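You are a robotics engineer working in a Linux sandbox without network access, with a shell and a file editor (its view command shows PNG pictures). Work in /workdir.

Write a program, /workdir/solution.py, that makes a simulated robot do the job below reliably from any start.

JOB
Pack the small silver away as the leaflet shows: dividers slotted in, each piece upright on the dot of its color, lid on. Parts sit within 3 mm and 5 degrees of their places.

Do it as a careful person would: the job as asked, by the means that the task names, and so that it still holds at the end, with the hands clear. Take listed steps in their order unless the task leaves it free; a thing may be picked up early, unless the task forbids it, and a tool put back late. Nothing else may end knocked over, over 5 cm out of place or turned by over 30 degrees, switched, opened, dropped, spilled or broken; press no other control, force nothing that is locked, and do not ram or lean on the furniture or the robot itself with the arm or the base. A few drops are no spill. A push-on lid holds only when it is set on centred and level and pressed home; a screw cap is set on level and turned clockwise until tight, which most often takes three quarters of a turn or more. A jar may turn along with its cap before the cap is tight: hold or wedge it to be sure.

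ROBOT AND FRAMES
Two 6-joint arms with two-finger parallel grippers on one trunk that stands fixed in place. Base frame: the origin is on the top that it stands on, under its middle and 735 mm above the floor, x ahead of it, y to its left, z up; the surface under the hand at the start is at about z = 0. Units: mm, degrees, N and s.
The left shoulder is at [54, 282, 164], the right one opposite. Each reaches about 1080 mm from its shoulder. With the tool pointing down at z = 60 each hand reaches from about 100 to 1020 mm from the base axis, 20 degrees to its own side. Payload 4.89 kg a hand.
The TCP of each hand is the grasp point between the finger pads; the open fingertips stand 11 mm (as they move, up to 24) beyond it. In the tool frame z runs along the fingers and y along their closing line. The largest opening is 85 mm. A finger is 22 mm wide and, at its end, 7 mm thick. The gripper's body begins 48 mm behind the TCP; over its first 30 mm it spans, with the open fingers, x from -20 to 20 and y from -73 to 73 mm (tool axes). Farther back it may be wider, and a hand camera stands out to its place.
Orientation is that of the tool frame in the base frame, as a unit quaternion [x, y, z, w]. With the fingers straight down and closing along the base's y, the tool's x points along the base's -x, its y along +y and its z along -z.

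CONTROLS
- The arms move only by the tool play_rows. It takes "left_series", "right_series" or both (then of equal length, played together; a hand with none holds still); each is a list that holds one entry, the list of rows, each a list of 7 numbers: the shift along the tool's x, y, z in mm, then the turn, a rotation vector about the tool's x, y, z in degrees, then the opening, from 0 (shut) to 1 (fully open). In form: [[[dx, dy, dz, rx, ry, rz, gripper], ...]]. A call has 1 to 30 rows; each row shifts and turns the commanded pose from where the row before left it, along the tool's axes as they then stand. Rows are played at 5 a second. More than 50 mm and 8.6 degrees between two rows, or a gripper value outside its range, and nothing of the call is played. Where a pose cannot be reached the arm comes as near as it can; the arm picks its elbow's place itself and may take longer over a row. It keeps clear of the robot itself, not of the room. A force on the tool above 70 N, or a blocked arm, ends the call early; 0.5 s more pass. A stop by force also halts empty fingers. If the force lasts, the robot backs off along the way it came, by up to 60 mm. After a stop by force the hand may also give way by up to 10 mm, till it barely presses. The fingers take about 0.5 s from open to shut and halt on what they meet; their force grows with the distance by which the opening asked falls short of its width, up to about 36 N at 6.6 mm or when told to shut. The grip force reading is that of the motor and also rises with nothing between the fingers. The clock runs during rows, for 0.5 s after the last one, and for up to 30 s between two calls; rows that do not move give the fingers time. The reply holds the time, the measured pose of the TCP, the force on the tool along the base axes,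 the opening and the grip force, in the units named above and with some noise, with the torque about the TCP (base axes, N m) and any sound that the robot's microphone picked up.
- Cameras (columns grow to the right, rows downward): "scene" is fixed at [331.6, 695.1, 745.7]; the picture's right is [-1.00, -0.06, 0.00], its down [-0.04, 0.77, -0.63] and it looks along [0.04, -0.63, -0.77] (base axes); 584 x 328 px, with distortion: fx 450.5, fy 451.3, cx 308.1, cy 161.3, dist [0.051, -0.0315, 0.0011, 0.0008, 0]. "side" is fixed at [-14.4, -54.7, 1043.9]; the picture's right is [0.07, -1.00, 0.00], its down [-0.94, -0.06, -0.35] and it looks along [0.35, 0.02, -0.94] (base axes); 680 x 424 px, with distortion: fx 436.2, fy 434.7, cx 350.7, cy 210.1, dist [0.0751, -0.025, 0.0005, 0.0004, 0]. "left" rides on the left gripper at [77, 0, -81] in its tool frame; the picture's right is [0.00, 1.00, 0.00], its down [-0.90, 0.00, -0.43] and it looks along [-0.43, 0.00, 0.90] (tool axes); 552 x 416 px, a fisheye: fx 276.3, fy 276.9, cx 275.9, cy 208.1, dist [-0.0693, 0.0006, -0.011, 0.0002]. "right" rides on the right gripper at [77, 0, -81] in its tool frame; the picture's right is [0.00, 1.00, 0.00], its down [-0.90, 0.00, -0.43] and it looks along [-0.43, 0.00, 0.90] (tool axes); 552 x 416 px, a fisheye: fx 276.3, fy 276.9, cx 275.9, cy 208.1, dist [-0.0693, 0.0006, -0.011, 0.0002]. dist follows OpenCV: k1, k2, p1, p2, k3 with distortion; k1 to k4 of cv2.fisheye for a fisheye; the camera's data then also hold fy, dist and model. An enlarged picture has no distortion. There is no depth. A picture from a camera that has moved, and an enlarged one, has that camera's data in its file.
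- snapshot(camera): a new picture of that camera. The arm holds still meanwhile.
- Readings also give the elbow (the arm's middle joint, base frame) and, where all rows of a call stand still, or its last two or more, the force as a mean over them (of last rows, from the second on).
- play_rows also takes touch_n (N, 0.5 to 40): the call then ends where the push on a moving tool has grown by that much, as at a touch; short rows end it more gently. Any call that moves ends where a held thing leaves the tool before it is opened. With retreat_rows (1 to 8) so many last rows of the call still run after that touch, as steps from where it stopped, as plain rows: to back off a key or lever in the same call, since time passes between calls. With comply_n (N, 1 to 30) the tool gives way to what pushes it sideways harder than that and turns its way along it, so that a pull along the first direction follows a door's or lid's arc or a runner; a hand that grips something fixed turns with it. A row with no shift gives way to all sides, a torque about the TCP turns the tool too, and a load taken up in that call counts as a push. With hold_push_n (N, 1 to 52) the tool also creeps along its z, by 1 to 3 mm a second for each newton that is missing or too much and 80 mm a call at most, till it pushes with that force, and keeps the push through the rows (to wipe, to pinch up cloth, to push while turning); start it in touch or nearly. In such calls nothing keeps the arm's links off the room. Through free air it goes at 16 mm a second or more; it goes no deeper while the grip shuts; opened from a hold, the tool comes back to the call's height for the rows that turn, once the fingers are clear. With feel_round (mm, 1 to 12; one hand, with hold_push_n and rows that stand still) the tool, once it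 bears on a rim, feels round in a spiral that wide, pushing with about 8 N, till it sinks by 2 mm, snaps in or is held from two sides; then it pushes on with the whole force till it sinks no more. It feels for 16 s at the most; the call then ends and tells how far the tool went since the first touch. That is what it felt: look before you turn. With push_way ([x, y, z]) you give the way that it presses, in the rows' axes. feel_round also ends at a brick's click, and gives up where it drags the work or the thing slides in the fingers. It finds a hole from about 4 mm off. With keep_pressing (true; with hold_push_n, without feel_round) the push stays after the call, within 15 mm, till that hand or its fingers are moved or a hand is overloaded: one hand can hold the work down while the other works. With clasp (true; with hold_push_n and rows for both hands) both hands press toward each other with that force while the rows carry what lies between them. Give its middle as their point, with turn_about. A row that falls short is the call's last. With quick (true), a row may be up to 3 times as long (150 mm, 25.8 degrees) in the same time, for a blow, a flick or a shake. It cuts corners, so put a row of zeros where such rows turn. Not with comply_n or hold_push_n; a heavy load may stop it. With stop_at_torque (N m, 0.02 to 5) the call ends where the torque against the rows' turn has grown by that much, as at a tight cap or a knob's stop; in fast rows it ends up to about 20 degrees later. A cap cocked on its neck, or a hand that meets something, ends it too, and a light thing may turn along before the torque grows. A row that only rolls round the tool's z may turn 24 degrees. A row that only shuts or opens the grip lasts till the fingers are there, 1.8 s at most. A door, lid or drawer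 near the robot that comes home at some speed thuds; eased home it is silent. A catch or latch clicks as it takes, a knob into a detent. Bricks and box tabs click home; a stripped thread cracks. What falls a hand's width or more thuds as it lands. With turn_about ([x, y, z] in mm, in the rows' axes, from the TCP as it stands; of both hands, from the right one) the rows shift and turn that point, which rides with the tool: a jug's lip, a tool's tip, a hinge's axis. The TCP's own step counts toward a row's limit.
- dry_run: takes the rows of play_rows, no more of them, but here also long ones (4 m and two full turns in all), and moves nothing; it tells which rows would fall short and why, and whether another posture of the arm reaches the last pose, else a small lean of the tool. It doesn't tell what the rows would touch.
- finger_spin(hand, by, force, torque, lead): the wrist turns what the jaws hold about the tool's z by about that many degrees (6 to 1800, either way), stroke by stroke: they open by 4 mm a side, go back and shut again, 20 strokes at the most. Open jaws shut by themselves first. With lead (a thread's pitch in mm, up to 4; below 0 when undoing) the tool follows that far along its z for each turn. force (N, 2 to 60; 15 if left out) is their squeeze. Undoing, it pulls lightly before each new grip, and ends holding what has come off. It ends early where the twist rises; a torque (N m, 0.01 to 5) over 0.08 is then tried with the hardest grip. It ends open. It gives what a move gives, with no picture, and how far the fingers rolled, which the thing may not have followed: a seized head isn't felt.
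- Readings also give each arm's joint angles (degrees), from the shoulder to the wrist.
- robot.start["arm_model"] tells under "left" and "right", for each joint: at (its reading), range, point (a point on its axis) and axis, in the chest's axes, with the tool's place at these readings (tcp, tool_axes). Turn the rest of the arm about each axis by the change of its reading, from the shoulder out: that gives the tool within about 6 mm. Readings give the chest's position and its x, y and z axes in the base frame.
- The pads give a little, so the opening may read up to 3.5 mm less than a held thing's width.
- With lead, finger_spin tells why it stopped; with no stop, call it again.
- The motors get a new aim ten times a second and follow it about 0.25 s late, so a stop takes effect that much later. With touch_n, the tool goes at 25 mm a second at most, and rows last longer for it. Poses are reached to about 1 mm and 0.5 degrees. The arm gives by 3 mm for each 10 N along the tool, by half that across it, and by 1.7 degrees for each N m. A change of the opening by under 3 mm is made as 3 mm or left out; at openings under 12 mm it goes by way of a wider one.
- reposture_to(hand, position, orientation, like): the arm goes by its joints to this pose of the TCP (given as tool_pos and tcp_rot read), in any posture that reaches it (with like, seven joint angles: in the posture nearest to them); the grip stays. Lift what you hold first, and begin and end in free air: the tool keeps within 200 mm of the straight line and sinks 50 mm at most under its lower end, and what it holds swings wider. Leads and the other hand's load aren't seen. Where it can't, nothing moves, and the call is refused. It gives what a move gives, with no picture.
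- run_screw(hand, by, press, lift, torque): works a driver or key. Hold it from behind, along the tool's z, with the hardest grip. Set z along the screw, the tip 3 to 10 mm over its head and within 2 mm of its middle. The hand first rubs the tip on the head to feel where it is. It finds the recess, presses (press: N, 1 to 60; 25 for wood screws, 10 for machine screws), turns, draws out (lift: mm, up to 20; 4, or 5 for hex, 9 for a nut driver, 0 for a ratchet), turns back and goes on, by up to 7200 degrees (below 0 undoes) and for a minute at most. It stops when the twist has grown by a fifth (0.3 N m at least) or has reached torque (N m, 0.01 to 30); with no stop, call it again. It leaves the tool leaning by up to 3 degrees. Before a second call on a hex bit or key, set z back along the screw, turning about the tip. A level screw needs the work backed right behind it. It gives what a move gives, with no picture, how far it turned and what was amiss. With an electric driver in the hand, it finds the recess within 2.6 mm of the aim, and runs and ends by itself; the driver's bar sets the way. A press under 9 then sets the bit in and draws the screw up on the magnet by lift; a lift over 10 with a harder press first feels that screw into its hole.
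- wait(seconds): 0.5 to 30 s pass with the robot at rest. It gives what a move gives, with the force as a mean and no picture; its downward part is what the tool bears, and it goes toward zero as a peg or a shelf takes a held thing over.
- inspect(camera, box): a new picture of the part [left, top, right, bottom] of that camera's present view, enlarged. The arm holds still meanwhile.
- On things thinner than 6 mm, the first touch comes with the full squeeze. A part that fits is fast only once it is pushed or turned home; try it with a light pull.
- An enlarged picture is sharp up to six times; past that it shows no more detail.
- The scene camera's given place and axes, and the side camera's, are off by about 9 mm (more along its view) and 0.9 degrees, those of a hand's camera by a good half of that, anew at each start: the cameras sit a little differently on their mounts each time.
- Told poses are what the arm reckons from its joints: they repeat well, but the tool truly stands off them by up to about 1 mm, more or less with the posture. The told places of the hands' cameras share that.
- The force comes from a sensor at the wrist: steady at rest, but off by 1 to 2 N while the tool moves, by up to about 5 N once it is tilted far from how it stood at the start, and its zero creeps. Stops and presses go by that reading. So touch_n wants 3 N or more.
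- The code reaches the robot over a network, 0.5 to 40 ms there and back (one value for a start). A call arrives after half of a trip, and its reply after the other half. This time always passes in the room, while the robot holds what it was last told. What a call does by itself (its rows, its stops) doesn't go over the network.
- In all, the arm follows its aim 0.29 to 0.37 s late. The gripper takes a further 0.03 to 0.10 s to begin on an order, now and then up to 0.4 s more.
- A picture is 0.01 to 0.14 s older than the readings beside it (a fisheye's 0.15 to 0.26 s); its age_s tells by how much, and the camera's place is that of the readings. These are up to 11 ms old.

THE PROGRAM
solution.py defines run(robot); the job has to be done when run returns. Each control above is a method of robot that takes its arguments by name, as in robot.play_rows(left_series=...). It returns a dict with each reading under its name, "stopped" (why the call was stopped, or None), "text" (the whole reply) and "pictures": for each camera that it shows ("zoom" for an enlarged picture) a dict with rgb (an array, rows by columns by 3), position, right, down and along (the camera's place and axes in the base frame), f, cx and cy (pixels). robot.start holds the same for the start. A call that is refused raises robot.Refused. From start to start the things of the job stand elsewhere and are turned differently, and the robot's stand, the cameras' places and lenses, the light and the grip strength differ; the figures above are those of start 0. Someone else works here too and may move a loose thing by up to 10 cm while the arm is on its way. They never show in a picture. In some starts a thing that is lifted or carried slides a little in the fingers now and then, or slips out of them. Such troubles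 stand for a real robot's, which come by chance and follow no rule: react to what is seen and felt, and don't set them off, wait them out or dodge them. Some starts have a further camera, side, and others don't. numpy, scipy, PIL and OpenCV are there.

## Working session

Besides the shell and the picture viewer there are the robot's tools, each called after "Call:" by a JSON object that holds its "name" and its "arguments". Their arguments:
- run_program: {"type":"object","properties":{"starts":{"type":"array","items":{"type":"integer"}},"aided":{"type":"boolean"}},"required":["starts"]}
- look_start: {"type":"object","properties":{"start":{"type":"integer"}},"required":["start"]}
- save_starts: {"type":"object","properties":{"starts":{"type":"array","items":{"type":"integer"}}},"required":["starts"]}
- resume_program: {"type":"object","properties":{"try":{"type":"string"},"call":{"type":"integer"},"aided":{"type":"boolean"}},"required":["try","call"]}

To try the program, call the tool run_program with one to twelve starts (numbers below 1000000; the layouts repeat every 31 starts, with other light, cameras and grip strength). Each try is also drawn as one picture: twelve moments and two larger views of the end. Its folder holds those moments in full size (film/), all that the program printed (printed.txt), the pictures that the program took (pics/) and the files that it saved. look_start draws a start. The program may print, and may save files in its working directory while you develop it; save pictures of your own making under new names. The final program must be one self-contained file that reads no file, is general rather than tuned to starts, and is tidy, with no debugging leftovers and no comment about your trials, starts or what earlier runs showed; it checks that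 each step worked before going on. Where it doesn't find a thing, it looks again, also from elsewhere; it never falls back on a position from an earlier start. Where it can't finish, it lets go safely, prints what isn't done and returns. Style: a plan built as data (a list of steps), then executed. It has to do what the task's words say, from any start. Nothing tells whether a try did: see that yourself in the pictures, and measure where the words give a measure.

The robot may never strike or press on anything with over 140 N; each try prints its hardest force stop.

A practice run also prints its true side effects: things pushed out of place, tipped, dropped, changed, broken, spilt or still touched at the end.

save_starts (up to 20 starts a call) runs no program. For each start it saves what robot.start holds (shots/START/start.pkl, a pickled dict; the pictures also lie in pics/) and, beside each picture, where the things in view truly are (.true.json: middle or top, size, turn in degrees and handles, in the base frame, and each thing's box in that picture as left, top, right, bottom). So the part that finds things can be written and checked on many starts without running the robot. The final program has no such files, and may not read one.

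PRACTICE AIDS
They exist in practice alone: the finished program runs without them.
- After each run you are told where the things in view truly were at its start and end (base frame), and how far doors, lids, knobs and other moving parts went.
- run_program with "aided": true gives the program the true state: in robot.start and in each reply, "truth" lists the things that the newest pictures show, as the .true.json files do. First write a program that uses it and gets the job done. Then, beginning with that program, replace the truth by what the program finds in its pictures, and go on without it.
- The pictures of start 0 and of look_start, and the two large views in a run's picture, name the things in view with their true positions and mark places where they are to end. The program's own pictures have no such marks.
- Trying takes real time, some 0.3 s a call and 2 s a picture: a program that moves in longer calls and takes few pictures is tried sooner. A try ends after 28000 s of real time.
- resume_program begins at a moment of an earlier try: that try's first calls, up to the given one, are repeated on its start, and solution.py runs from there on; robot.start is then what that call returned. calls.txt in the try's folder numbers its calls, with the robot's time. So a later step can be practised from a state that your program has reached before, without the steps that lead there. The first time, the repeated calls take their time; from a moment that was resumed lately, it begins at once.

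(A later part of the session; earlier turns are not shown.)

View /workdir/runs/030_start201/film.png

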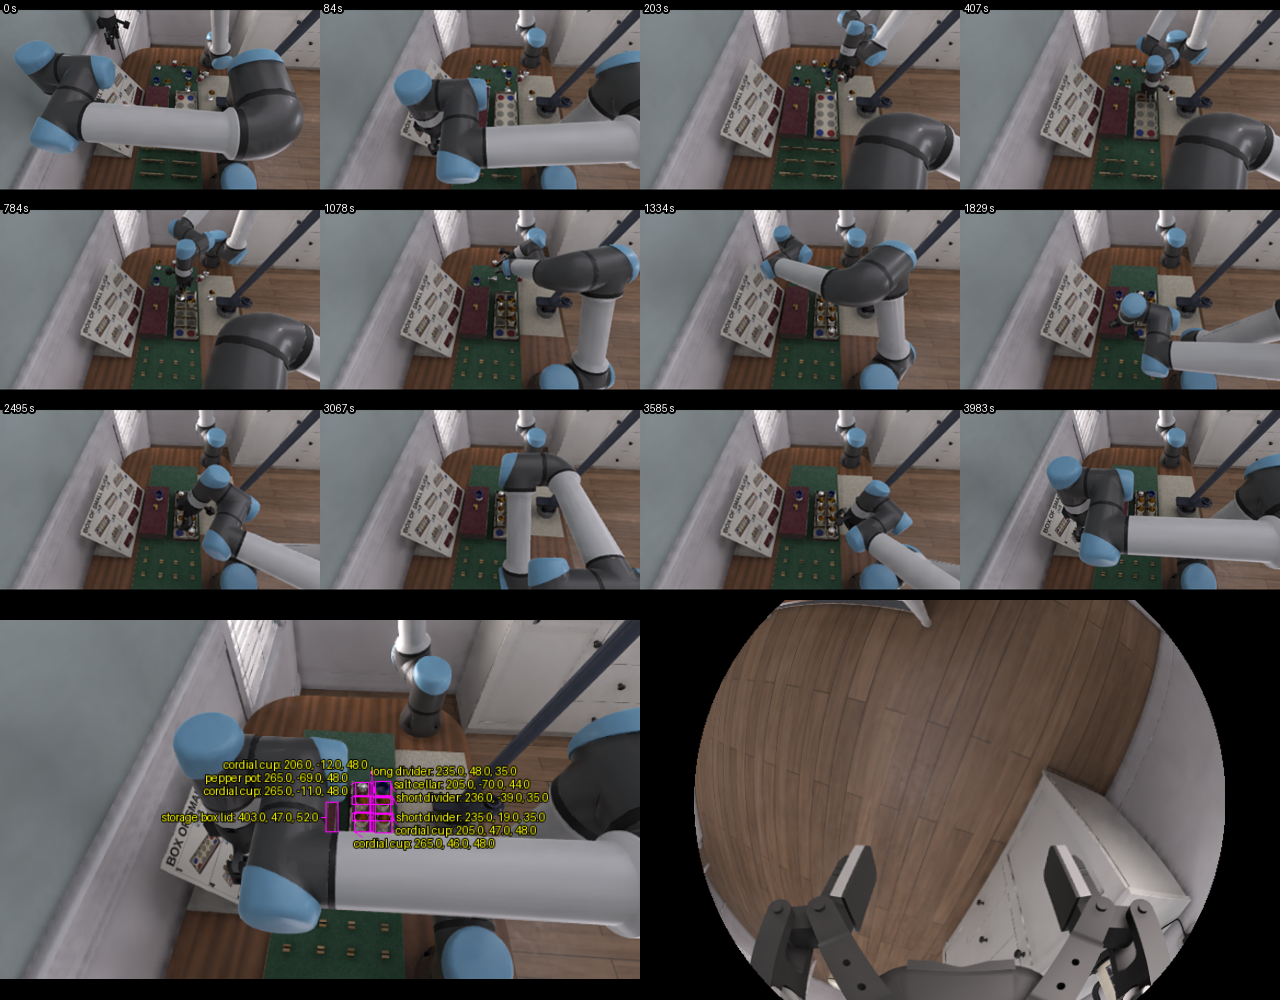

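```bash
cd /workdir && ls runs/030_start201 && ls runs/030_start201/pics | wc -l && ls runs/030_start201/pics | sed -n '1,6p;300,306p' && sed -n '960,1060p' runs/030_start201/calls.txt | grep -v wait | awk '{printf "%s:%s:%s ",$1,$2,$4}'
```

```text
calls.txt
film
film.png
pics
printed.txt
solution.py
1562
000_left.json
000_left.png
000_right.json
000_right.png
000_scene.json
000_scene.png
1364_left.png
1367_zoom.json
1367_zoom.png
1370_zoom.json
1370_zoom.png
1373_zoom.json
1373_zoom.png
960:1383.5:inspect 961:1385.2:play_rows 963:1386.2:inspect 964:1389.4:play_rows 966:1390.4:inspect 967:1392.3:play_rows 969:1393.3:inspect 970:1397.3:play_rows 972:1398.3:inspect 973:1400.8:play_rows 975:1401.8:inspect 976:1410.0:play_rows 977:1414.4:play_rows 979:1422.1:play_rows 980:1423.6:play_rows 982:1424.6:inspect 983:1426.3:play_rows 985:1427.3:inspect 986:1428.8:play_rows 988:1429.8:inspect 989:1433.2:play_rows 991:1434.2:snapshot 992:1436.2:play_rows 994:1437.2:snapshot 995:1439.8:play_rows 997:1440.8:snapshot 998:1442.3:play_rows 1000:1443.3:inspect 1001:1445.8:play_rows 1003:1446.8:inspect 1004:1449.9:play_rows 1006:1450.9:inspect 1007:1453.4:play_rows 1009:1454.4:inspect 1010:1460.0:play_rows 1012:1461.0:snapshot 1013:1462.6:play_rows 1015:1463.6:snapshot 1016:1465.3:play_rows 1018:1466.4:snapshot 1019:1469.0:play_rows 1021:1470.0:snapshot 1022:1472.8:play_rows 1024:1473.8:snapshot 1025:1475.8:play_rows 1027:1476.8:snapshot 1028:1478.5:play_rows 1030:1479.5:snapshot 1031:1486.8:play_rows 1032:1491.6:play_rows 1034:1499.3:play_rows 1035:1501.3:play_rows 1037:1502.3:snapshot 1038:1503.7:play_rows 1040:1504.8:snapshot 1041:1506.7:play_rows 1043:1507.8:snapshot 1044:1509.4:play_rows 1046:1510.4:snapshot 1047:1512.2:play_rows 1049:1513.2:snapshot 1050:1515.2:play_rows 1052:1516.2:snapshot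 1053:1522.8:play_rows 1055:1523.8:snapshot 1056:1526.5:play_rows 1058:1527.5:inspect 1059:1529.2:play_rows 
```

```bash
cd /workdir && ls && wc -l src/*.py && cat src/57_find.py
```

```text
base.py
data
dev.py
dev_common.py
drop.py
drop2.py
e1.py
e10.py
e2.py
e3.py
e4.py
e5.py
e6.py
e7.py
e8.py
e9.py
ed.py
lib.py
lidmove.py
log.txt
mk.sh
mo.py
mont.py
pics
rep.sh
rs.py
runs
seg.sh
shots
sim.py
solution.py
src
start0
t1.py
t10.py
t11.py
t12.py
t13.py
t14.py
t15.py
t16.py
t17.py
t18.py
t19.py
t2.py
t20.py
t21.py
t22.py
t23.py
t24.py
t25.py
t26.py
t27.py
t28.py
t29.py
t3.py
t4.py
t5.py
t6.py
t7.py
t8.py
t9.py
tmp
unused.py
util.py
vf.py
vf2.py
    28 src/00_head.py
    97 src/10_geom.py
    61 src/20_arm.py
   136 src/25_shape.py
   217 src/30_cam.py
   190 src/40_rig.py
    96 src/50_box.py
   308 src/55_models.py
   180 src/57_find.py
   388 src/60_cell.py
   559 src/70_hands.py
   159 src/80_job.py
  2419 total
# ---------------------------------------------------------------- finding things on the table

class Patch:
    """The surroundings of a place as one view shows them, with their edges brought out."""
    STEP, REACH = 0.7, 130

    def __init__(self, view, centre, tint):
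        self.eye, self.range, self.ray = view.eye, np.linalg.norm(centre - view.eye), unit(centre - view.eye)
        self.axes = tipping(self.ray)[:, :2]
        ticks = np.arange(-self.REACH, self.REACH + 1) * self.STEP
        pixels = view.pixels(centre + np.dstack(np.meshgrid(ticks, ticks)) @ self.axes.T)
        rgb = sample(cv2.GaussianBlur(view.rgb, (0, 0), max(0.4, 0.35 * view.scale(centre))), pixels)
        self.shown = cv2.erode((sample(view.open_view, pixels) > 0.99).astype(np.float32), np.ones((5, 5)))
        xx, xy, yy = edge_moments(rgb)
        self.grain = self.blurred(np.dstack([xx - yy, 2 * xy]) / (xx + yy + 0.003)[..., None])
        self.slope = self.blurred(-4 * np.dstack(gradient(paint(rgb, tint))))

    def blurred(self, image):
        return cv2.GaussianBlur(image * self.shown[..., None], (0, 0), 0.9 / self.STEP).reshape(-1, 2)

    def cells(self, points):
        offsets = points - self.eye
        return (offsets @ self.axes) * self.range / (offsets @ self.ray)[..., None] / self.STEP

    def support(self, pose, edges, shifts):
        """How well the picture bears out these edges of a thing, for each shift of its pose."""
        points = apply(pose, edges.points)
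        cells = self.cells(points)
        normals = unit(self.cells(points + edges.along @ pose[:3, :3].T) - cells)[:, ::-1] * (1, -1)
        normals *= np.sign(((self.cells(points + edges.out @ pose[:3, :3].T) - cells) * normals).sum(1))[:, None]
        moves = self.cells(pose[:3, 3] + shifts) - self.cells(pose[:3, 3])
        row = (1, 2 * self.REACH + 1)
        where = ((np.round(cells) + self.REACH) @ row).astype(int) + (np.round(moves) @ row).astype(int)[:, None]
        doubled = np.c_[normals[:, 0] ** 2 - normals[:, 1] ** 2, 2 * normals.prod(1)]
        tinted = edges.tint.any(1)
        return (np.tensordot(self.grain.take(where, 0, mode="clip"), doubled, 2)
                + np.tensordot(self.slope.take(where[:, tinted], 0, mode="clip"), normals[tinted], 2)
                - 0.12 * self.shown.take(where, mode="clip") @ (1 + 3 * tinted)) / 100


def gradient(image):
    return [cv2.Sobel(image, cv2.CV_32F, *order, scale=1 / 8) for order in ((1, 0), (0, 1))]


def edge_moments(rgb):
    dx, dy = gradient(np.log(rgb + 15))
    return (dx * dx).sum(2), (dx * dy).sum(2), (dy * dy).sum(2)


@functools.lru_cache(maxsize=None)
def usual_edges(model, slant, distance):
    return model.edges(distance * rot_y(slant) @ UP)


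def attitudes(*tilts):
    return [rot_z(yaw) @ rot_y(tilt) for tilt, step in tilts for yaw in range(0, 360, step)]


RESTING = attitudes((0, 360), (17, 45), (90, 10))
TUMBLED = RESTING + attitudes((32, 20), (48, 15), (62, 15), (76, 15), (105, 15), (125, 20), (150, 30), (180, 360))


def search_pose(model, views, near, levels, turns=RESTING, reach=24):
    """Tries a piece in these attitudes round a place, on supports of these heights; gives (score, pose)."""
    patches = [Patch(view, np.array([*near[:2], np.mean(levels) + 25]), model.tint) for view in views]
    ticks = np.arange(-reach, reach + 1, 2.0)
    shifts = np.array([(x, y, 0) for x in ticks for y in ticks if np.hypot(x, y) <= reach])
    best = (-np.inf, None)
    for axes, level in itertools.product(turns, levels):
        pose = pose_of((*near[:2], level + model.lowest(axes)), axes)
        scores = 0
        for patch in patches:
            eye = apply(inverse(pose), patch.eye)
            edges = usual_edges(model, 4 * round(angle_between(eye, UP) / 4), 40 * round(patch.range / 40))
            facing = nudged(pose, (0, 0, 0, 0, 0, np.degrees(np.arctan2(eye[1], eye[0]))))
            scores = scores + patch.support(facing, edges, shifts) / len(patches)
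        if scores.max() > best[0]:
            best = (scores.max(), shifted(pose, shifts[scores.argmax()]))
    return best


def blend(views, z, feature):
    """A feature of the pictures laid out on the table at this height, and where it is known; steep views count most."""
    total, weights, places = 0, 0, TABLE.places(z)
    for view in views:
        pixels = view.pixels(places)
        weight = (sample(view.open_view, pixels) > 0.99) * unit(view.eye - places)[..., 2] ** 8
        total, weights = total + weight * sample(feature(view), pixels), weights + weight
    return (total / (weights + 1e-6)).astype(np.float32), weights > 0.03


def busyness(view):
    """High where edges of several directions meet."""
    xx, xy, yy = edge_moments(cv2.GaussianBlur(view.rgb, (0, 0), 1.0))
    weight = cv2.erode(view.open_view, np.ones((5, 5))) / (xx + yy + 0.006)
    xx, xy, yy = (cv2.GaussianBlur(v * weight, (0, 0), 7) for v in (xx, xy, yy))
    return xx + yy - np.hypot(xx - yy, 2 * xy)


def peaks(score, least, spacing):
    """Rows and columns of the local maxima, the highest first."""
    tops = np.argwhere((score > least) & (score == ndimage.maximum_filter(score, int(2 * spacing / TABLE.step))))
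    return tops[np.argsort(-score[tuple(tops.T)])]


def best_views(views, place, count):
    """The steepest views that show a place."""
    showing = [view for view in views if view.sees(ball_points(place, 25)).mean() > 0.75]
    return sorted(showing, key=lambda view: unit(place - view.eye)[2])[:count]


def hunches(kind, views):
    """Places where a piece of this kind may be, by its paint or, for a lying cup, by its many edges."""
    z = {"cup": 58, "pepper pot": 26, "salt cellar": 42}[kind]
    painted, known = blend(views, z, lambda view: paint(view.rgb, MODELS[kind].tint))
    tops = list(peaks(cv2.GaussianBlur(painted * known, (0, 0), 8 / TABLE.step), 0.05, 22))
    if kind == "cup":
        tops += list(peaks(np.multiply(*blend(views, 24, busyness)), 0.17, 22))
    return [TABLE.place(column, row, 30) for row, column in tops]


def either_side(image, offset, axis):
    return np.maximum(np.roll(image, offset, axis), np.roll(image, -offset, axis))


def spot_oblongs(level, known, z, size, yaws, contrast):
    """The rectangles of this size that stand out from a chart on all sides, as (score, pose), the clearest first."""
    level = np.where(known, level, level[known].mean()).astype(np.float32)
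    length, width = (2 * int(side / TABLE.step / 2) + 1 for side in size)
    side = int(np.hypot(*level.shape))
    best, turn = np.full(level.shape, -np.inf), np.zeros(level.shape)
    for yaw in yaws:
        warp = cv2.getRotationMatrix2D((level.shape[1] / 2, level.shape[0] / 2), float(yaw), 1)
        warp[:, 2] += (side - np.array(level.shape[::-1])) / 2
        turned = cv2.warpAffine(level, warp, (side, side), borderMode=cv2.BORDER_REPLICATE)

        flanks = either_side(cv2.blur(turned, (5, 3)), width // 2 + 3, 0)
        ridge = np.clip((cv2.blur(turned, (5, width)) - flanks) / contrast, 0, 1)
        weakest = cv2.erode(cv2.blur(ridge, (7, 1)), np.ones((1, length - 8)))
        score = (cv2.blur(ridge, (length, 1)) + weakest - either_side(ridge, length // 2 + 4, 1)) / 2
        score = cv2.warpAffine(score, warp, level.shape[::-1], flags=cv2.WARP_INVERSE_MAP | cv2.INTER_LINEAR) * known
        best, turn = np.maximum(best, score), np.where(score > best, yaw, turn)
    return [(best[row, column], pose_of(TABLE.place(column, row, z), rot_z(turn[row, column])))
            for row, column in peaks(best, 0.25, 20)]


def lightness(view):
    return np.log(view.rgb[..., :2].mean(2) + 15)


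def spot_mat(views):
    """The green mat as a block."""
    green = np.multiply(*blend(views, MAT_Z, lambda view: tinge(view.rgb, GREEN))) > 0.17
    green = ndimage.binary_opening(green, iterations=3)
    labels, count = ndimage.label(green)
    wide = np.isin(labels, [k + 1 for k in range(count) if (labels == k + 1).sum() * TABLE.step ** 2 > 4000])
    if not wide.any():
        raise Trouble("the mat is not in sight")
    middle, size, yaw = cv2.minAreaRect(TABLE.places(0)[wide][:, :2].astype(np.float32))
    return Block(pose_of((*middle, 0), rot_z(yaw)), (size[0] + 6, size[1] + 6, 2 * MAT_Z))


def spot_leaflet(views, box):
    """The leaflet that leans on its stand behind the box, as solids."""
    def whiteness(view):
        return np.clip((view.rgb.min(2) / (view.rgb.max(2) + 5) - 0.6) / 0.1, 0, 1)

    beyond = TABLE.places(0) - box[:3, 3]
    white = np.multiply(*blend(views, 15, whiteness)) * (beyond[..., 0] > 100) * (np.abs(beyond[..., 1]) < 400)
    depth, width = int(30 / TABLE.step), int(420 / TABLE.step)
    sheet = cv2.blur(white, (depth, width))
    score = sheet - np.roll(sheet, depth, 1) - 0.3 * either_side(cv2.blur(white, (depth, 9)), width // 2 + 5, 0)
    row, column = np.unravel_index(score.argmax(), score.shape)
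    if score[row, column] < 0.15:
        raise Trouble("the leaflet is not in sight")
    foot = pose_of(TABLE.place(column, row, 0) - (17, 0, 0))
    return [Block(foot @ pose_of(axes=rot_y(26)) @ pose_of((25, 0, 140)), (50, 430, 330)),
            Block(foot @ pose_of((140, 0, 75)), (150, 430, 150))]
```

```bash
cd /workdir && cat src/60_cell.py
```

```text
# ---------------------------------------------------------------- the work place

COUNTS = {"lid": 1, "long divider": 1, "short divider": 4, "salt cellar": 2, "pepper pot": 2, "cup": 6}
CLUTTER_TOP = 94.0
TABLE_TOP = Block(pose_of((300, 0, -50)), (1400, 1800, 100))
CLUTTER = Block(pose_of((300, 0, 0)), (1400, 1800, 2 * CLUTTER_TOP))
OUT_OF_BOUNDS = [Block(pose_of((1175, 0, 0)), (1000, 4000, 4000)), Block(pose_of((1040, 1480, 0)), (1000, 2000, 4000))]
OUT_OF_BOUNDS += [Block(pose_of((0, 1500 * side, 0)), (4000, 1000, 4000)) for side in (-1, 1)]
UNSEEN_BACK = [Block(pose_of((660, 0, 140)), (340, 900, 280))]
BOX_PARTS = [Block(pose_of((0, 0, -6)), (132, 306, 12))]
BOX_PARTS += [Block(pose_of((60 * s, 0, RIM_HEIGHT / 2)), (4, 298, RIM_HEIGHT)) for s in (-1, 1)]
BOX_PARTS += [Block(pose_of((0, 147 * s, RIM_HEIGHT / 2)), (124, 4, RIM_HEIGHT)) for s in (-1, 1)]
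TOOL_TURNS = np.array([rot_z(yaw) @ rot_y(tilt) @ DOWN for yaw in range(0, 360, 30) for tilt in (0, 22, -18)])
SURVEY_SPOTS = {"left": [(320, 400), (320, 230), (130, 200), (480, 130), (110, -90), (110, -280), (260, -400)],
                "right": [(150, 40), (330, 0), (480, -100), (300, -200), (500, -380), (330, -480), (130, 330)]}
CALIBRATION_VIEWS = [(0, 0, 0, 230), (0, 0, 20, 300), (0, 70, 0, 300), (0, 150, 0, 230), (130, 0, 15, 260),
                     (0, 0, -20, 200), (-130, 0, 15, 260), (0, -70, 0, 300), (0, -150, 0, 230)]


@dataclass(eq=False)
class Thing:
    kind: str
    pose: np.ndarray
    home: np.ndarray = None  # its place in the box's frame, once it is packed
    snags: int = 0  # how often no way was found to take it

    @property
    def model(self):
        return MODELS[self.kind]

    @property
    def centre(self):
        return self.pose[:3, 3]

    @property
    def tilt(self):
        return angle_between(self.pose[:3, 2], UP)

    @property
    def is_fallen_divider(self):
        return self.kind in DIVIDERS and self.tilt > Divider.STANDING_TILT

    def solids(self):
        return self.model.solids(self.pose)

    def corners(self, margin):
        """Points round the thing for a picture to take in."""
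        points = self.model.balls[:, :3]
        low, high = points.min(0) - margin, points.max(0) + margin
        return apply(self.pose, list(itertools.product(*np.linspace(low, high, 3).T)))


class Cell:
    """The two arms and what is known of the table. One arm works while the other is parked."""

    def __init__(self, robot):
        self.robot, self.arms = robot, {hand: Arm(robot, hand) for hand in HANDS}
        for hand in HANDS:
            self.arms[hand].other = self.arms[other_than(hand)]
        self.hand, self.boxes, self.dot_kinds, self.things = None, {}, None, []
        self.leaflet, self.mat, self.holders, self.last_seen = UNSEEN_BACK, None, [], None
        self.random = np.random.default_rng(1)

    @property
    def arm(self):
        return self.arms[self.hand]

    @property
    def box(self):
        """The box's pose as the working arm finds it."""
        return self.boxes[self.hand] if self.hand in self.boxes else next(iter(self.boxes.values()))

    def hands(self):
        return sorted(HANDS, key=lambda hand: hand != self.hand)

    def solids(self, without=None):
        parts = [Block(self.box @ part.pose, part.size) for part in BOX_PARTS] if self.boxes else []
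        parts += [block for holder in self.holders for block in holder.model.blocks(holder.pose)]
        parts += [solid for thing in self.things if thing is not without for solid in thing.solids()]
        return TRUNK + OUT_OF_BOUNDS + self.leaflet + parts

    def high_solids(self, without=None):
        """What is in the way of moves above the table's clutter."""
        tall = [solid for thing in self.things if thing is not without for solid in thing.solids()
                if thing.kind == "lid" or thing.centre[2] + thing.model.lowest(thing.pose[:3, :3]) > CLUTTER_TOP - 2]
        return [CLUTTER] + TRUNK + OUT_OF_BOUNDS + self.leaflet + tall

    # ------------------------------------------------------------ getting about

    def swing(self, arm, joints, load=NO_LOAD, without=None, stride=42):
        """Takes an arm through free air to these joint angles."""
        arm.settle()
        balls = np.r_[hand_balls(arm.jaw * FULL_OPENING), hand_balls(arm.opening)]
        for seed in range(5):
            way = find_way(arm.hand, arm.joints, joints, arm.other.joints, balls, load, self.high_solids(without), seed)
            if way is None:
                continue
            steps = joint_steps(arm.hand, way, stride, 7.5)
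            poses = list(tool_poses(arm.hand, steps)[1:])
            tight = own_gap(arm.hand, steps, arm.other.joints).min() < 25
            if not tight or arm.can_follow(poses):
                arm.play(poses)
                return
        raise NoWay(f"no way for the {arm.hand} arm")

    def use(self, hand):
        """Parks the other arm, so that this one has the whole table."""
        other = self.arms[other_than(hand)]
        if np.abs(other.joints - PARKED).max() > 3:
            self.swing(other, PARKED)
            other.settle()
        self.hand = hand
        return self.arm

    def travel(self, pose, **options):
        joints = solve_joints(self.hand, pose, POSTURE)[0]
        if np.isnan(joints).any():
            raise NoWay(f"the {self.hand} arm does not reach that far")
        self.swing(self.arm, joints, **options)
        self.arm.settle()
        if apart(self.arm.pose, pose)[0] > 8:
            raise Trouble(f"the {self.hand} arm did not get to its pose")

    def reachable(self, hand, poses):
        """Joint angles for these poses, and which of them the open hand may take up in free air."""
        joints = solve_joints(hand, poses, POSTURE)
        fine = ~np.isnan(joints).any(1) & (np.abs(joints[:, 4] - 90) < 65)
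        fine[fine] = own_gap(hand, joints[fine], PARKED) > 4
        fine[fine] = room_gap(hand, joints[fine], HAND_HULL, self.high_solids()) > 14
        return joints, fine

    # ------------------------------------------------------------ looking

    def viewpoints(self, hand, points, distance, slants, subject):
        """Tool poses that show these points: poses, joint angles, directions to the camera, and how much is hidden.

        If the points belong to a divider, its faces count as hidden in views along its length."""
        arm, centre = self.arms[hand], points.mean(0)
        start = self.random.uniform(0, 30)
        ways = np.array([rot_z(start + yaw) @ rot_y(slant) @ UP
                         for slant in slants for yaw in range(0, 360, 30 if slant else 360)])
        ways, turns = np.repeat(ways, len(TOOL_TURNS), 0), np.tile(TOOL_TURNS, (len(ways), 1, 1))
        eyes = centre + distance * ways
        poses = np.tile(np.eye(4), (len(ways), 1, 1))
        poses[:, :3, :3], poses[:, :3, 3] = turns, eyes - turns @ arm.mount[:3, 3]
        local = np.einsum("nki,nij->nkj", np.r_[[centre], points] - eyes[:, None], turns @ arm.mount[:3, :3])
        hidden = 1 - sample(arm.outlook, arm.lens.pixels(local)).mean(1)
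        joints, fine = self.reachable(hand, poses)
        fine &= (unit(local[:, 0])[:, 2] > 0.85) & (hidden < 0.5)
        poses, joints, ways, eyes, hidden = (column[fine] for column in (poses, joints, ways, eyes, hidden))
        sight = centre + np.linspace(0.1, 0.85, 16)[:, None] * (eyes - centre)[:, None]
        own = [Rod(a[:, None], b[:, None], radius) for a, b, radius in arm_rods(hand, joints)[:6]]
        hidden += np.clip(1 - gap_to(own + TRUNK + self.leaflet, sight, 0) / 40, 0, 2)
        hidden += np.clip(1 - gap_to(self.solids(subject), sight, 0) / 18, 0, 1) / 2
        if subject is not None and subject.kind in DIVIDERS:
            hidden += np.maximum(0.42 - np.abs(ways @ unit(np.cross(UP, subject.pose[:3, 0]))), 0) * 1.6
        return poses, joints, ways, hidden + np.clip(1 - own_gap(hand, joints, PARKED) / 30, 0, 1) / 4

    def look(self, points, distance, slants, count, subject=None, hands=None, zoom=True, earlier=()):
        """Pictures of these points from directions that lie well apart, also from those of the earlier ones."""
        options = {}
        for hand in hands or self.hands():
            options[hand] = self.viewpoints(hand, points, distance, slants, subject)
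            ways = options[hand][2][options[hand][3] < 0.4]
            if len(ways) and (count == 1 or (ways @ ways.T).min() < 0.8):
                break
        else:
            hand = max(options, key=lambda hand: (options[hand][3] < 1).sum())
        poses, joints, ways, hidden = options[hand]
        arm, views, left = self.use(hand) if len(poses) else None, [], np.ones(len(poses), bool)
        for _ in range(count + 4):
            if len(views) == count or not left.any():
                break
            cost = 5 * hidden + np.abs(joints - arm.joints).max(1) / 150
            for view in [*earlier, *views]:
                cost += 4 * np.maximum(ways @ unit(view.eye - points.mean(0)) - 0.55, 0)
            choice = np.flatnonzero(left)[cost[left].argmin()]
            left &= np.abs(joints - joints[choice]).max(1) > 12
            arm.set_jaw(FULL_OPENING)
            with contextlib.suppress(NoWay):
                self.travel(poses[choice])
                views.append(arm.close_up(points) if zoom else arm.snapshot())
        return views

    def overlook(self, spot, distance=370, hands=None):
        """A wide picture from above a spot of the table, in a list; an empty list if no arm gets there."""
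        ring = circle_edges((*spot, 20), 150, PLAIN, 12).points
        return self.look(ring, distance, (0, 14), 1, hands=hands, zoom=False)

    def survey(self, hand, jitter=0):
        return [view for spot in SURVEY_SPOTS[hand]
                for view in self.overlook(spot + self.random.uniform(-jitter, jitter, 2), hands=[hand])]

    def learn_camera(self, hand):
        """Finds the box, and from its dots how the hand's camera sits and sees colours."""
        arm, box = self.use(hand), self.box if self.boxes else None
        for spot in itertools.product((280, 180, 380), (0, 150, -150)):
            for view in self.overlook(spot, hands=[hand]) if box is None else ():
                box = spot_box(view, floor_pattern, 0, range(-88, 92, 4))
        if box is None:
            raise Trouble("the box is not in sight")
        corners, views = apply(box, rectangle_edges(70, 150, 0).points), []
        for along, yaw, tilt, distance in CALIBRATION_VIEWS:
            axes = rot_z(yaw + self.random.uniform(-4, 4)) @ rot_y(tilt) @ DOWN
            eye = apply(box, (0, along, 0)) - distance * axes @ rot_y(-10) @ UP
            pose = pose_of(eye - axes @ NOMINAL_MOUNT[:3, 3], axes)
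            if self.reachable(hand, pose[None])[1][0]:
                self.travel(pose)
                views.append(arm.close_up(corners))
        arm.correction, self.boxes[hand] = calibrate(views, box)
        floor, self.dot_kinds = read_dots(views[0], self.box)
        arm.balance = arm.balance * FLOOR_COLOUR / FLOOR_COLOUR.mean() * floor.mean() / floor
        if any(self.dot_kinds.count(kind) != COUNTS[kind] for kind in PIECES):
            raise Trouble("the dots' colours are not clear")

    def fit_box(self, views, guess, slack, reaches):
        """Fits the box, with what is packed in it, near this pose."""
        points = apply(self.box, BOX_EDGES.points)
        solids = [solid for solid in self.solids() if solid.distance(self.box[:3, 3]) < 200]

        def edges_for(view, now):
            return BOX_EDGES.only(clear_sight(apply(self.box @ inverse(now), view.eye), points, solids))

        return fit_pose(views, guess, edges_for, (slack, slack, 0, 0, 0, slack / 5), reaches)

    def find_box(self):
        """Looks whether the box has been moved; what is packed goes along with it."""
        guess = self.box
        for _ in range(3):
            views = self.look(apply(guess, RIM_EDGES.points), 290, (0, 14), 3)
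            pose, share = self.fit_box(views, guess, 6, (7, 4, 1.8, 1.2))
            if share > 0.55:
                break
            for view in self.overlook(self.box[:2, 3] + self.random.uniform(-40, 40, 2)):
                spot = spot_box(view, rim_pattern, RIM_HEIGHT, yaw_of(self.box) + np.arange(-50, 51, 2))
                guess = guess if spot is None else shifted(spot, (self.box[2, 3] - FLOOR_Z) * UP)
        if share > 0.55 and (np.array(apart(pose, self.box)) > (1.0, 0.4)).any():
            shift = pose @ inverse(self.box)
            self.boxes = {hand: shift @ box for hand, box in self.boxes.items()}
            for thing in self.things:
                thing.pose = thing.pose if thing.home is None else shift @ thing.pose

    # ------------------------------------------------------------ keeping track of the things

    def beside_box(self, places):
        """How far these places lie outside the box's walls, at whatever height."""
        return Block(self.box, (*BOX_INSIDE, 999)).distance(places)

    def within_mat(self, places):
        """How far these places lie inside the mat's edge, at whatever height."""
        return -Block(self.mat.pose, (*self.mat.size[:2], 999)).distance(places)

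    def levels_at(self, place):
        """Heights of what a thing near this place may rest on."""
        ground = np.array([*place[:2], MAT_Z])
        if self.beside_box(place) < 0:
            return FLOOR_Z, FLOOR_Z + MODELS["long divider"].height
        if any(thing.kind == "lid" and thing.solids()[0].distance(ground + 30 * UP) < 0 for thing in self.things):
            return MAT_Z + MODELS["lid"].height,
        inside = self.within_mat(ground)
        return (0, MAT_Z) if abs(inside) < 45 else (MAT_Z,) if inside > 0 else (0,)

    def taken(self, place, without=None):
        return gap_to(self.solids(without), np.array([[place]]), 0)[0] < 6

    def has_room(self, thing):
        """Whether a thing may be in its supposed place for all that is known of the others."""
        if thing.kind not in DIVIDERS:
            return thing.kind == "lid" or not self.taken(thing.centre)
        points = apply(thing.pose, np.linspace(-0.45, 0.45, 27)[:, None] * (thing.model.size[0], 0, 0))
        return (gap_to(self.solids(), points[:, None], 0) < 2.5).mean() < 0.45

    def candidates(self, kind, views):
        """Things of this kind that the views may show, the likeliest first, each with whether it is beyond doubt."""
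        model, found = MODELS[kind], []
        if kind in PIECES:
            for near in hunches(kind, views):
                showing = best_views(views, near, 3)
                if showing and not self.taken(near) and not any(
                        score > 0.3 and np.linalg.norm((pose[:3, 3] - near)[:2]) < 24 for score, pose in found):
                    found.append(search_pose(model, showing, near, self.levels_at(near)))
            found.sort(key=lambda entry: -entry[0])
            return [(Thing(kind, pose), score > 0.33) for score, pose in found if score > 0.07]
        top, feature = MAT_Z + model.height, (lambda view: tinge(view.rgb, RED)) if kind == "lid" else lightness
        yaws = np.arange(-180, 0, 400 / model.size[0])
        found = spot_oblongs(*blend(views, top, feature), top - model.height / 2, model.size[:2], yaws, 0.3)
        found = [(score, pose) for score, pose in found if kind == "lid" or self.beside_box(pose[:3, 3]) > 12]
        if kind == "lid" or not self.holders:
            return [(Thing(kind, pose), score > 0.6) for score, pose in found[:12]]
        found += [(0.55, self.box @ seat) for seat in SEATS[kind]]
        for level in (MAT_Z, FLOOR_Z + model.height, MAT_Z + MODELS["lid"].height):
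            for score, pose in spot_oblongs(*blend(views, level + 3, lightness), 0, model.size[::2], yaws, 0.3):
                found += [(score, pose @ pose_of((0, 0, ground + model.size[1] / 2), rot_x(90)))
                          for ground in self.levels_at(pose[:3, 3]) if abs(ground - level) < 10]
        return [(Thing(kind, pose), False) for _, pose in sorted(found, key=lambda entry: -entry[0])]

    def measure(self, thing, views, enough=0.38):
        """Refits a thing near its supposed pose; gives False if the views do not show enough of its edges there."""
        model, solids = thing.model, self.solids(thing)
        if not views:
            return False
        if thing.kind in DIVIDERS and not thing.is_fallen_divider and self.beside_box(thing.centre) < 0:
            share = fit_model(model, views, thing.pose, (0, 0.3, 1, 0, 0.5, 0), (1.4, 1, 0.8), solids, tinted=False)[1]
            return share > enough - 0.05
        if thing.kind not in PIECES:
            pose, share = fit_slab(model, views, thing.pose, solids)
            if share < max(enough, 0.48 if thing.kind == "lid" else 0.62):
                return False
            thing.pose = pose
            if thing.is_fallen_divider:
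                thing.pose = model.right_way_up(views, pose)
            return True
        levels = self.levels_at(thing.centre)
        for turns in (RESTING, TUMBLED):
            score, pose = search_pose(model, views, thing.centre, levels, turns)
            pose, share = fit_model(model, views, pose, (4, 4, 4, 8, 8, 0), (2.5, 1.5, 1, 0.8), solids)
            clear = score > 0.12 and share > max(enough, 0.5 * (turns is RESTING))
            found = clear and not self.taken(pose[:3, 3], thing)
            if found and (pose[2, 2] > 0.9 or painted_right(model, views, pose, solids)):
                thing.pose = brought_to_rest(model, views, pose, levels, solids)
                return True
        return False

    def examine(self, thing):
        """Looks closely at a thing from two sides, and from two more if in doubt; gives False if it is not there."""
        distance, views = max(235 - thing.centre[2] / 2, 1.6 * thing.model.radius), []
        for enough in (0.54, 0.38):
            views += self.look(thing.corners(16), distance, (22, 34), 2, thing, earlier=views)
            if self.measure(thing, views, enough):
                return True
        return False

    def missing(self):
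        return [kind for kind, count in COUNTS.items() if sum(thing.kind == kind for thing in self.things) < count]

    def take_stock(self, views):
        """Adds the things that are not accounted for, as far as these views show them: first those beyond doubt."""
        doubtful = []
        for kind in self.missing() if views else ():
            for thing, sure in self.candidates(kind, views):
                if not sure:
                    doubtful.append(thing)
                elif kind in self.missing() and self.has_room(thing):
                    self.things.append(thing)
        misses = []
        for thing in doubtful:
            if thing.kind in self.missing() and misses.count(thing.kind) < 4 and self.has_room(thing):
                if self.examine(thing) and self.has_room(thing):
                    self.things.append(thing)
                else:
                    misses.append(thing.kind)

    def find_missing(self):
        """Looks round where a thing was last seen, then over the whole table, till every thing is accounted for."""
        if self.last_seen is not None and self.missing():
            ring = circle_edges((*self.last_seen[:2], 20), 120, PLAIN, 12).points
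            self.take_stock(self.look(ring, 300, (0, 14, 24), 3, zoom=False))
        if self.missing():
            self.take_stock([view for hand in self.hands() for view in self.survey(hand, 20)])
        if self.missing():
            self.things = [thing for thing in self.things if thing.home is not None or self.examine(thing)]
            self.take_stock([view for hand in self.hands() for view in self.survey(hand, 70)])
        if self.missing():
            raise Trouble("not found: " + ", ".join(self.missing()))

    def lose(self, thing):
        """Forgets where a thing was, so that it will be looked for."""
        self.things.remove(thing)
        self.last_seen = thing.centre
        raise Trouble(f"a {thing.kind} is not where it was")

    def get_to_know(self):
        views = []
        for hand in HANDS:
            if hand not in self.boxes:
                self.learn_camera(hand)
            views += self.survey(hand, 10)
        self.mat = spot_mat(views)
        self.leaflet = spot_leaflet(views, self.box)
        self.take_stock(views)
        self.find_missing()
        dividers = [thing for thing in self.things if thing.kind in DIVIDERS]
        for thing in dividers:
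            if not self.examine(thing):
                self.lose(thing)
        self.holders = [Thing(thing.kind, thing.pose) for thing in dividers]
```

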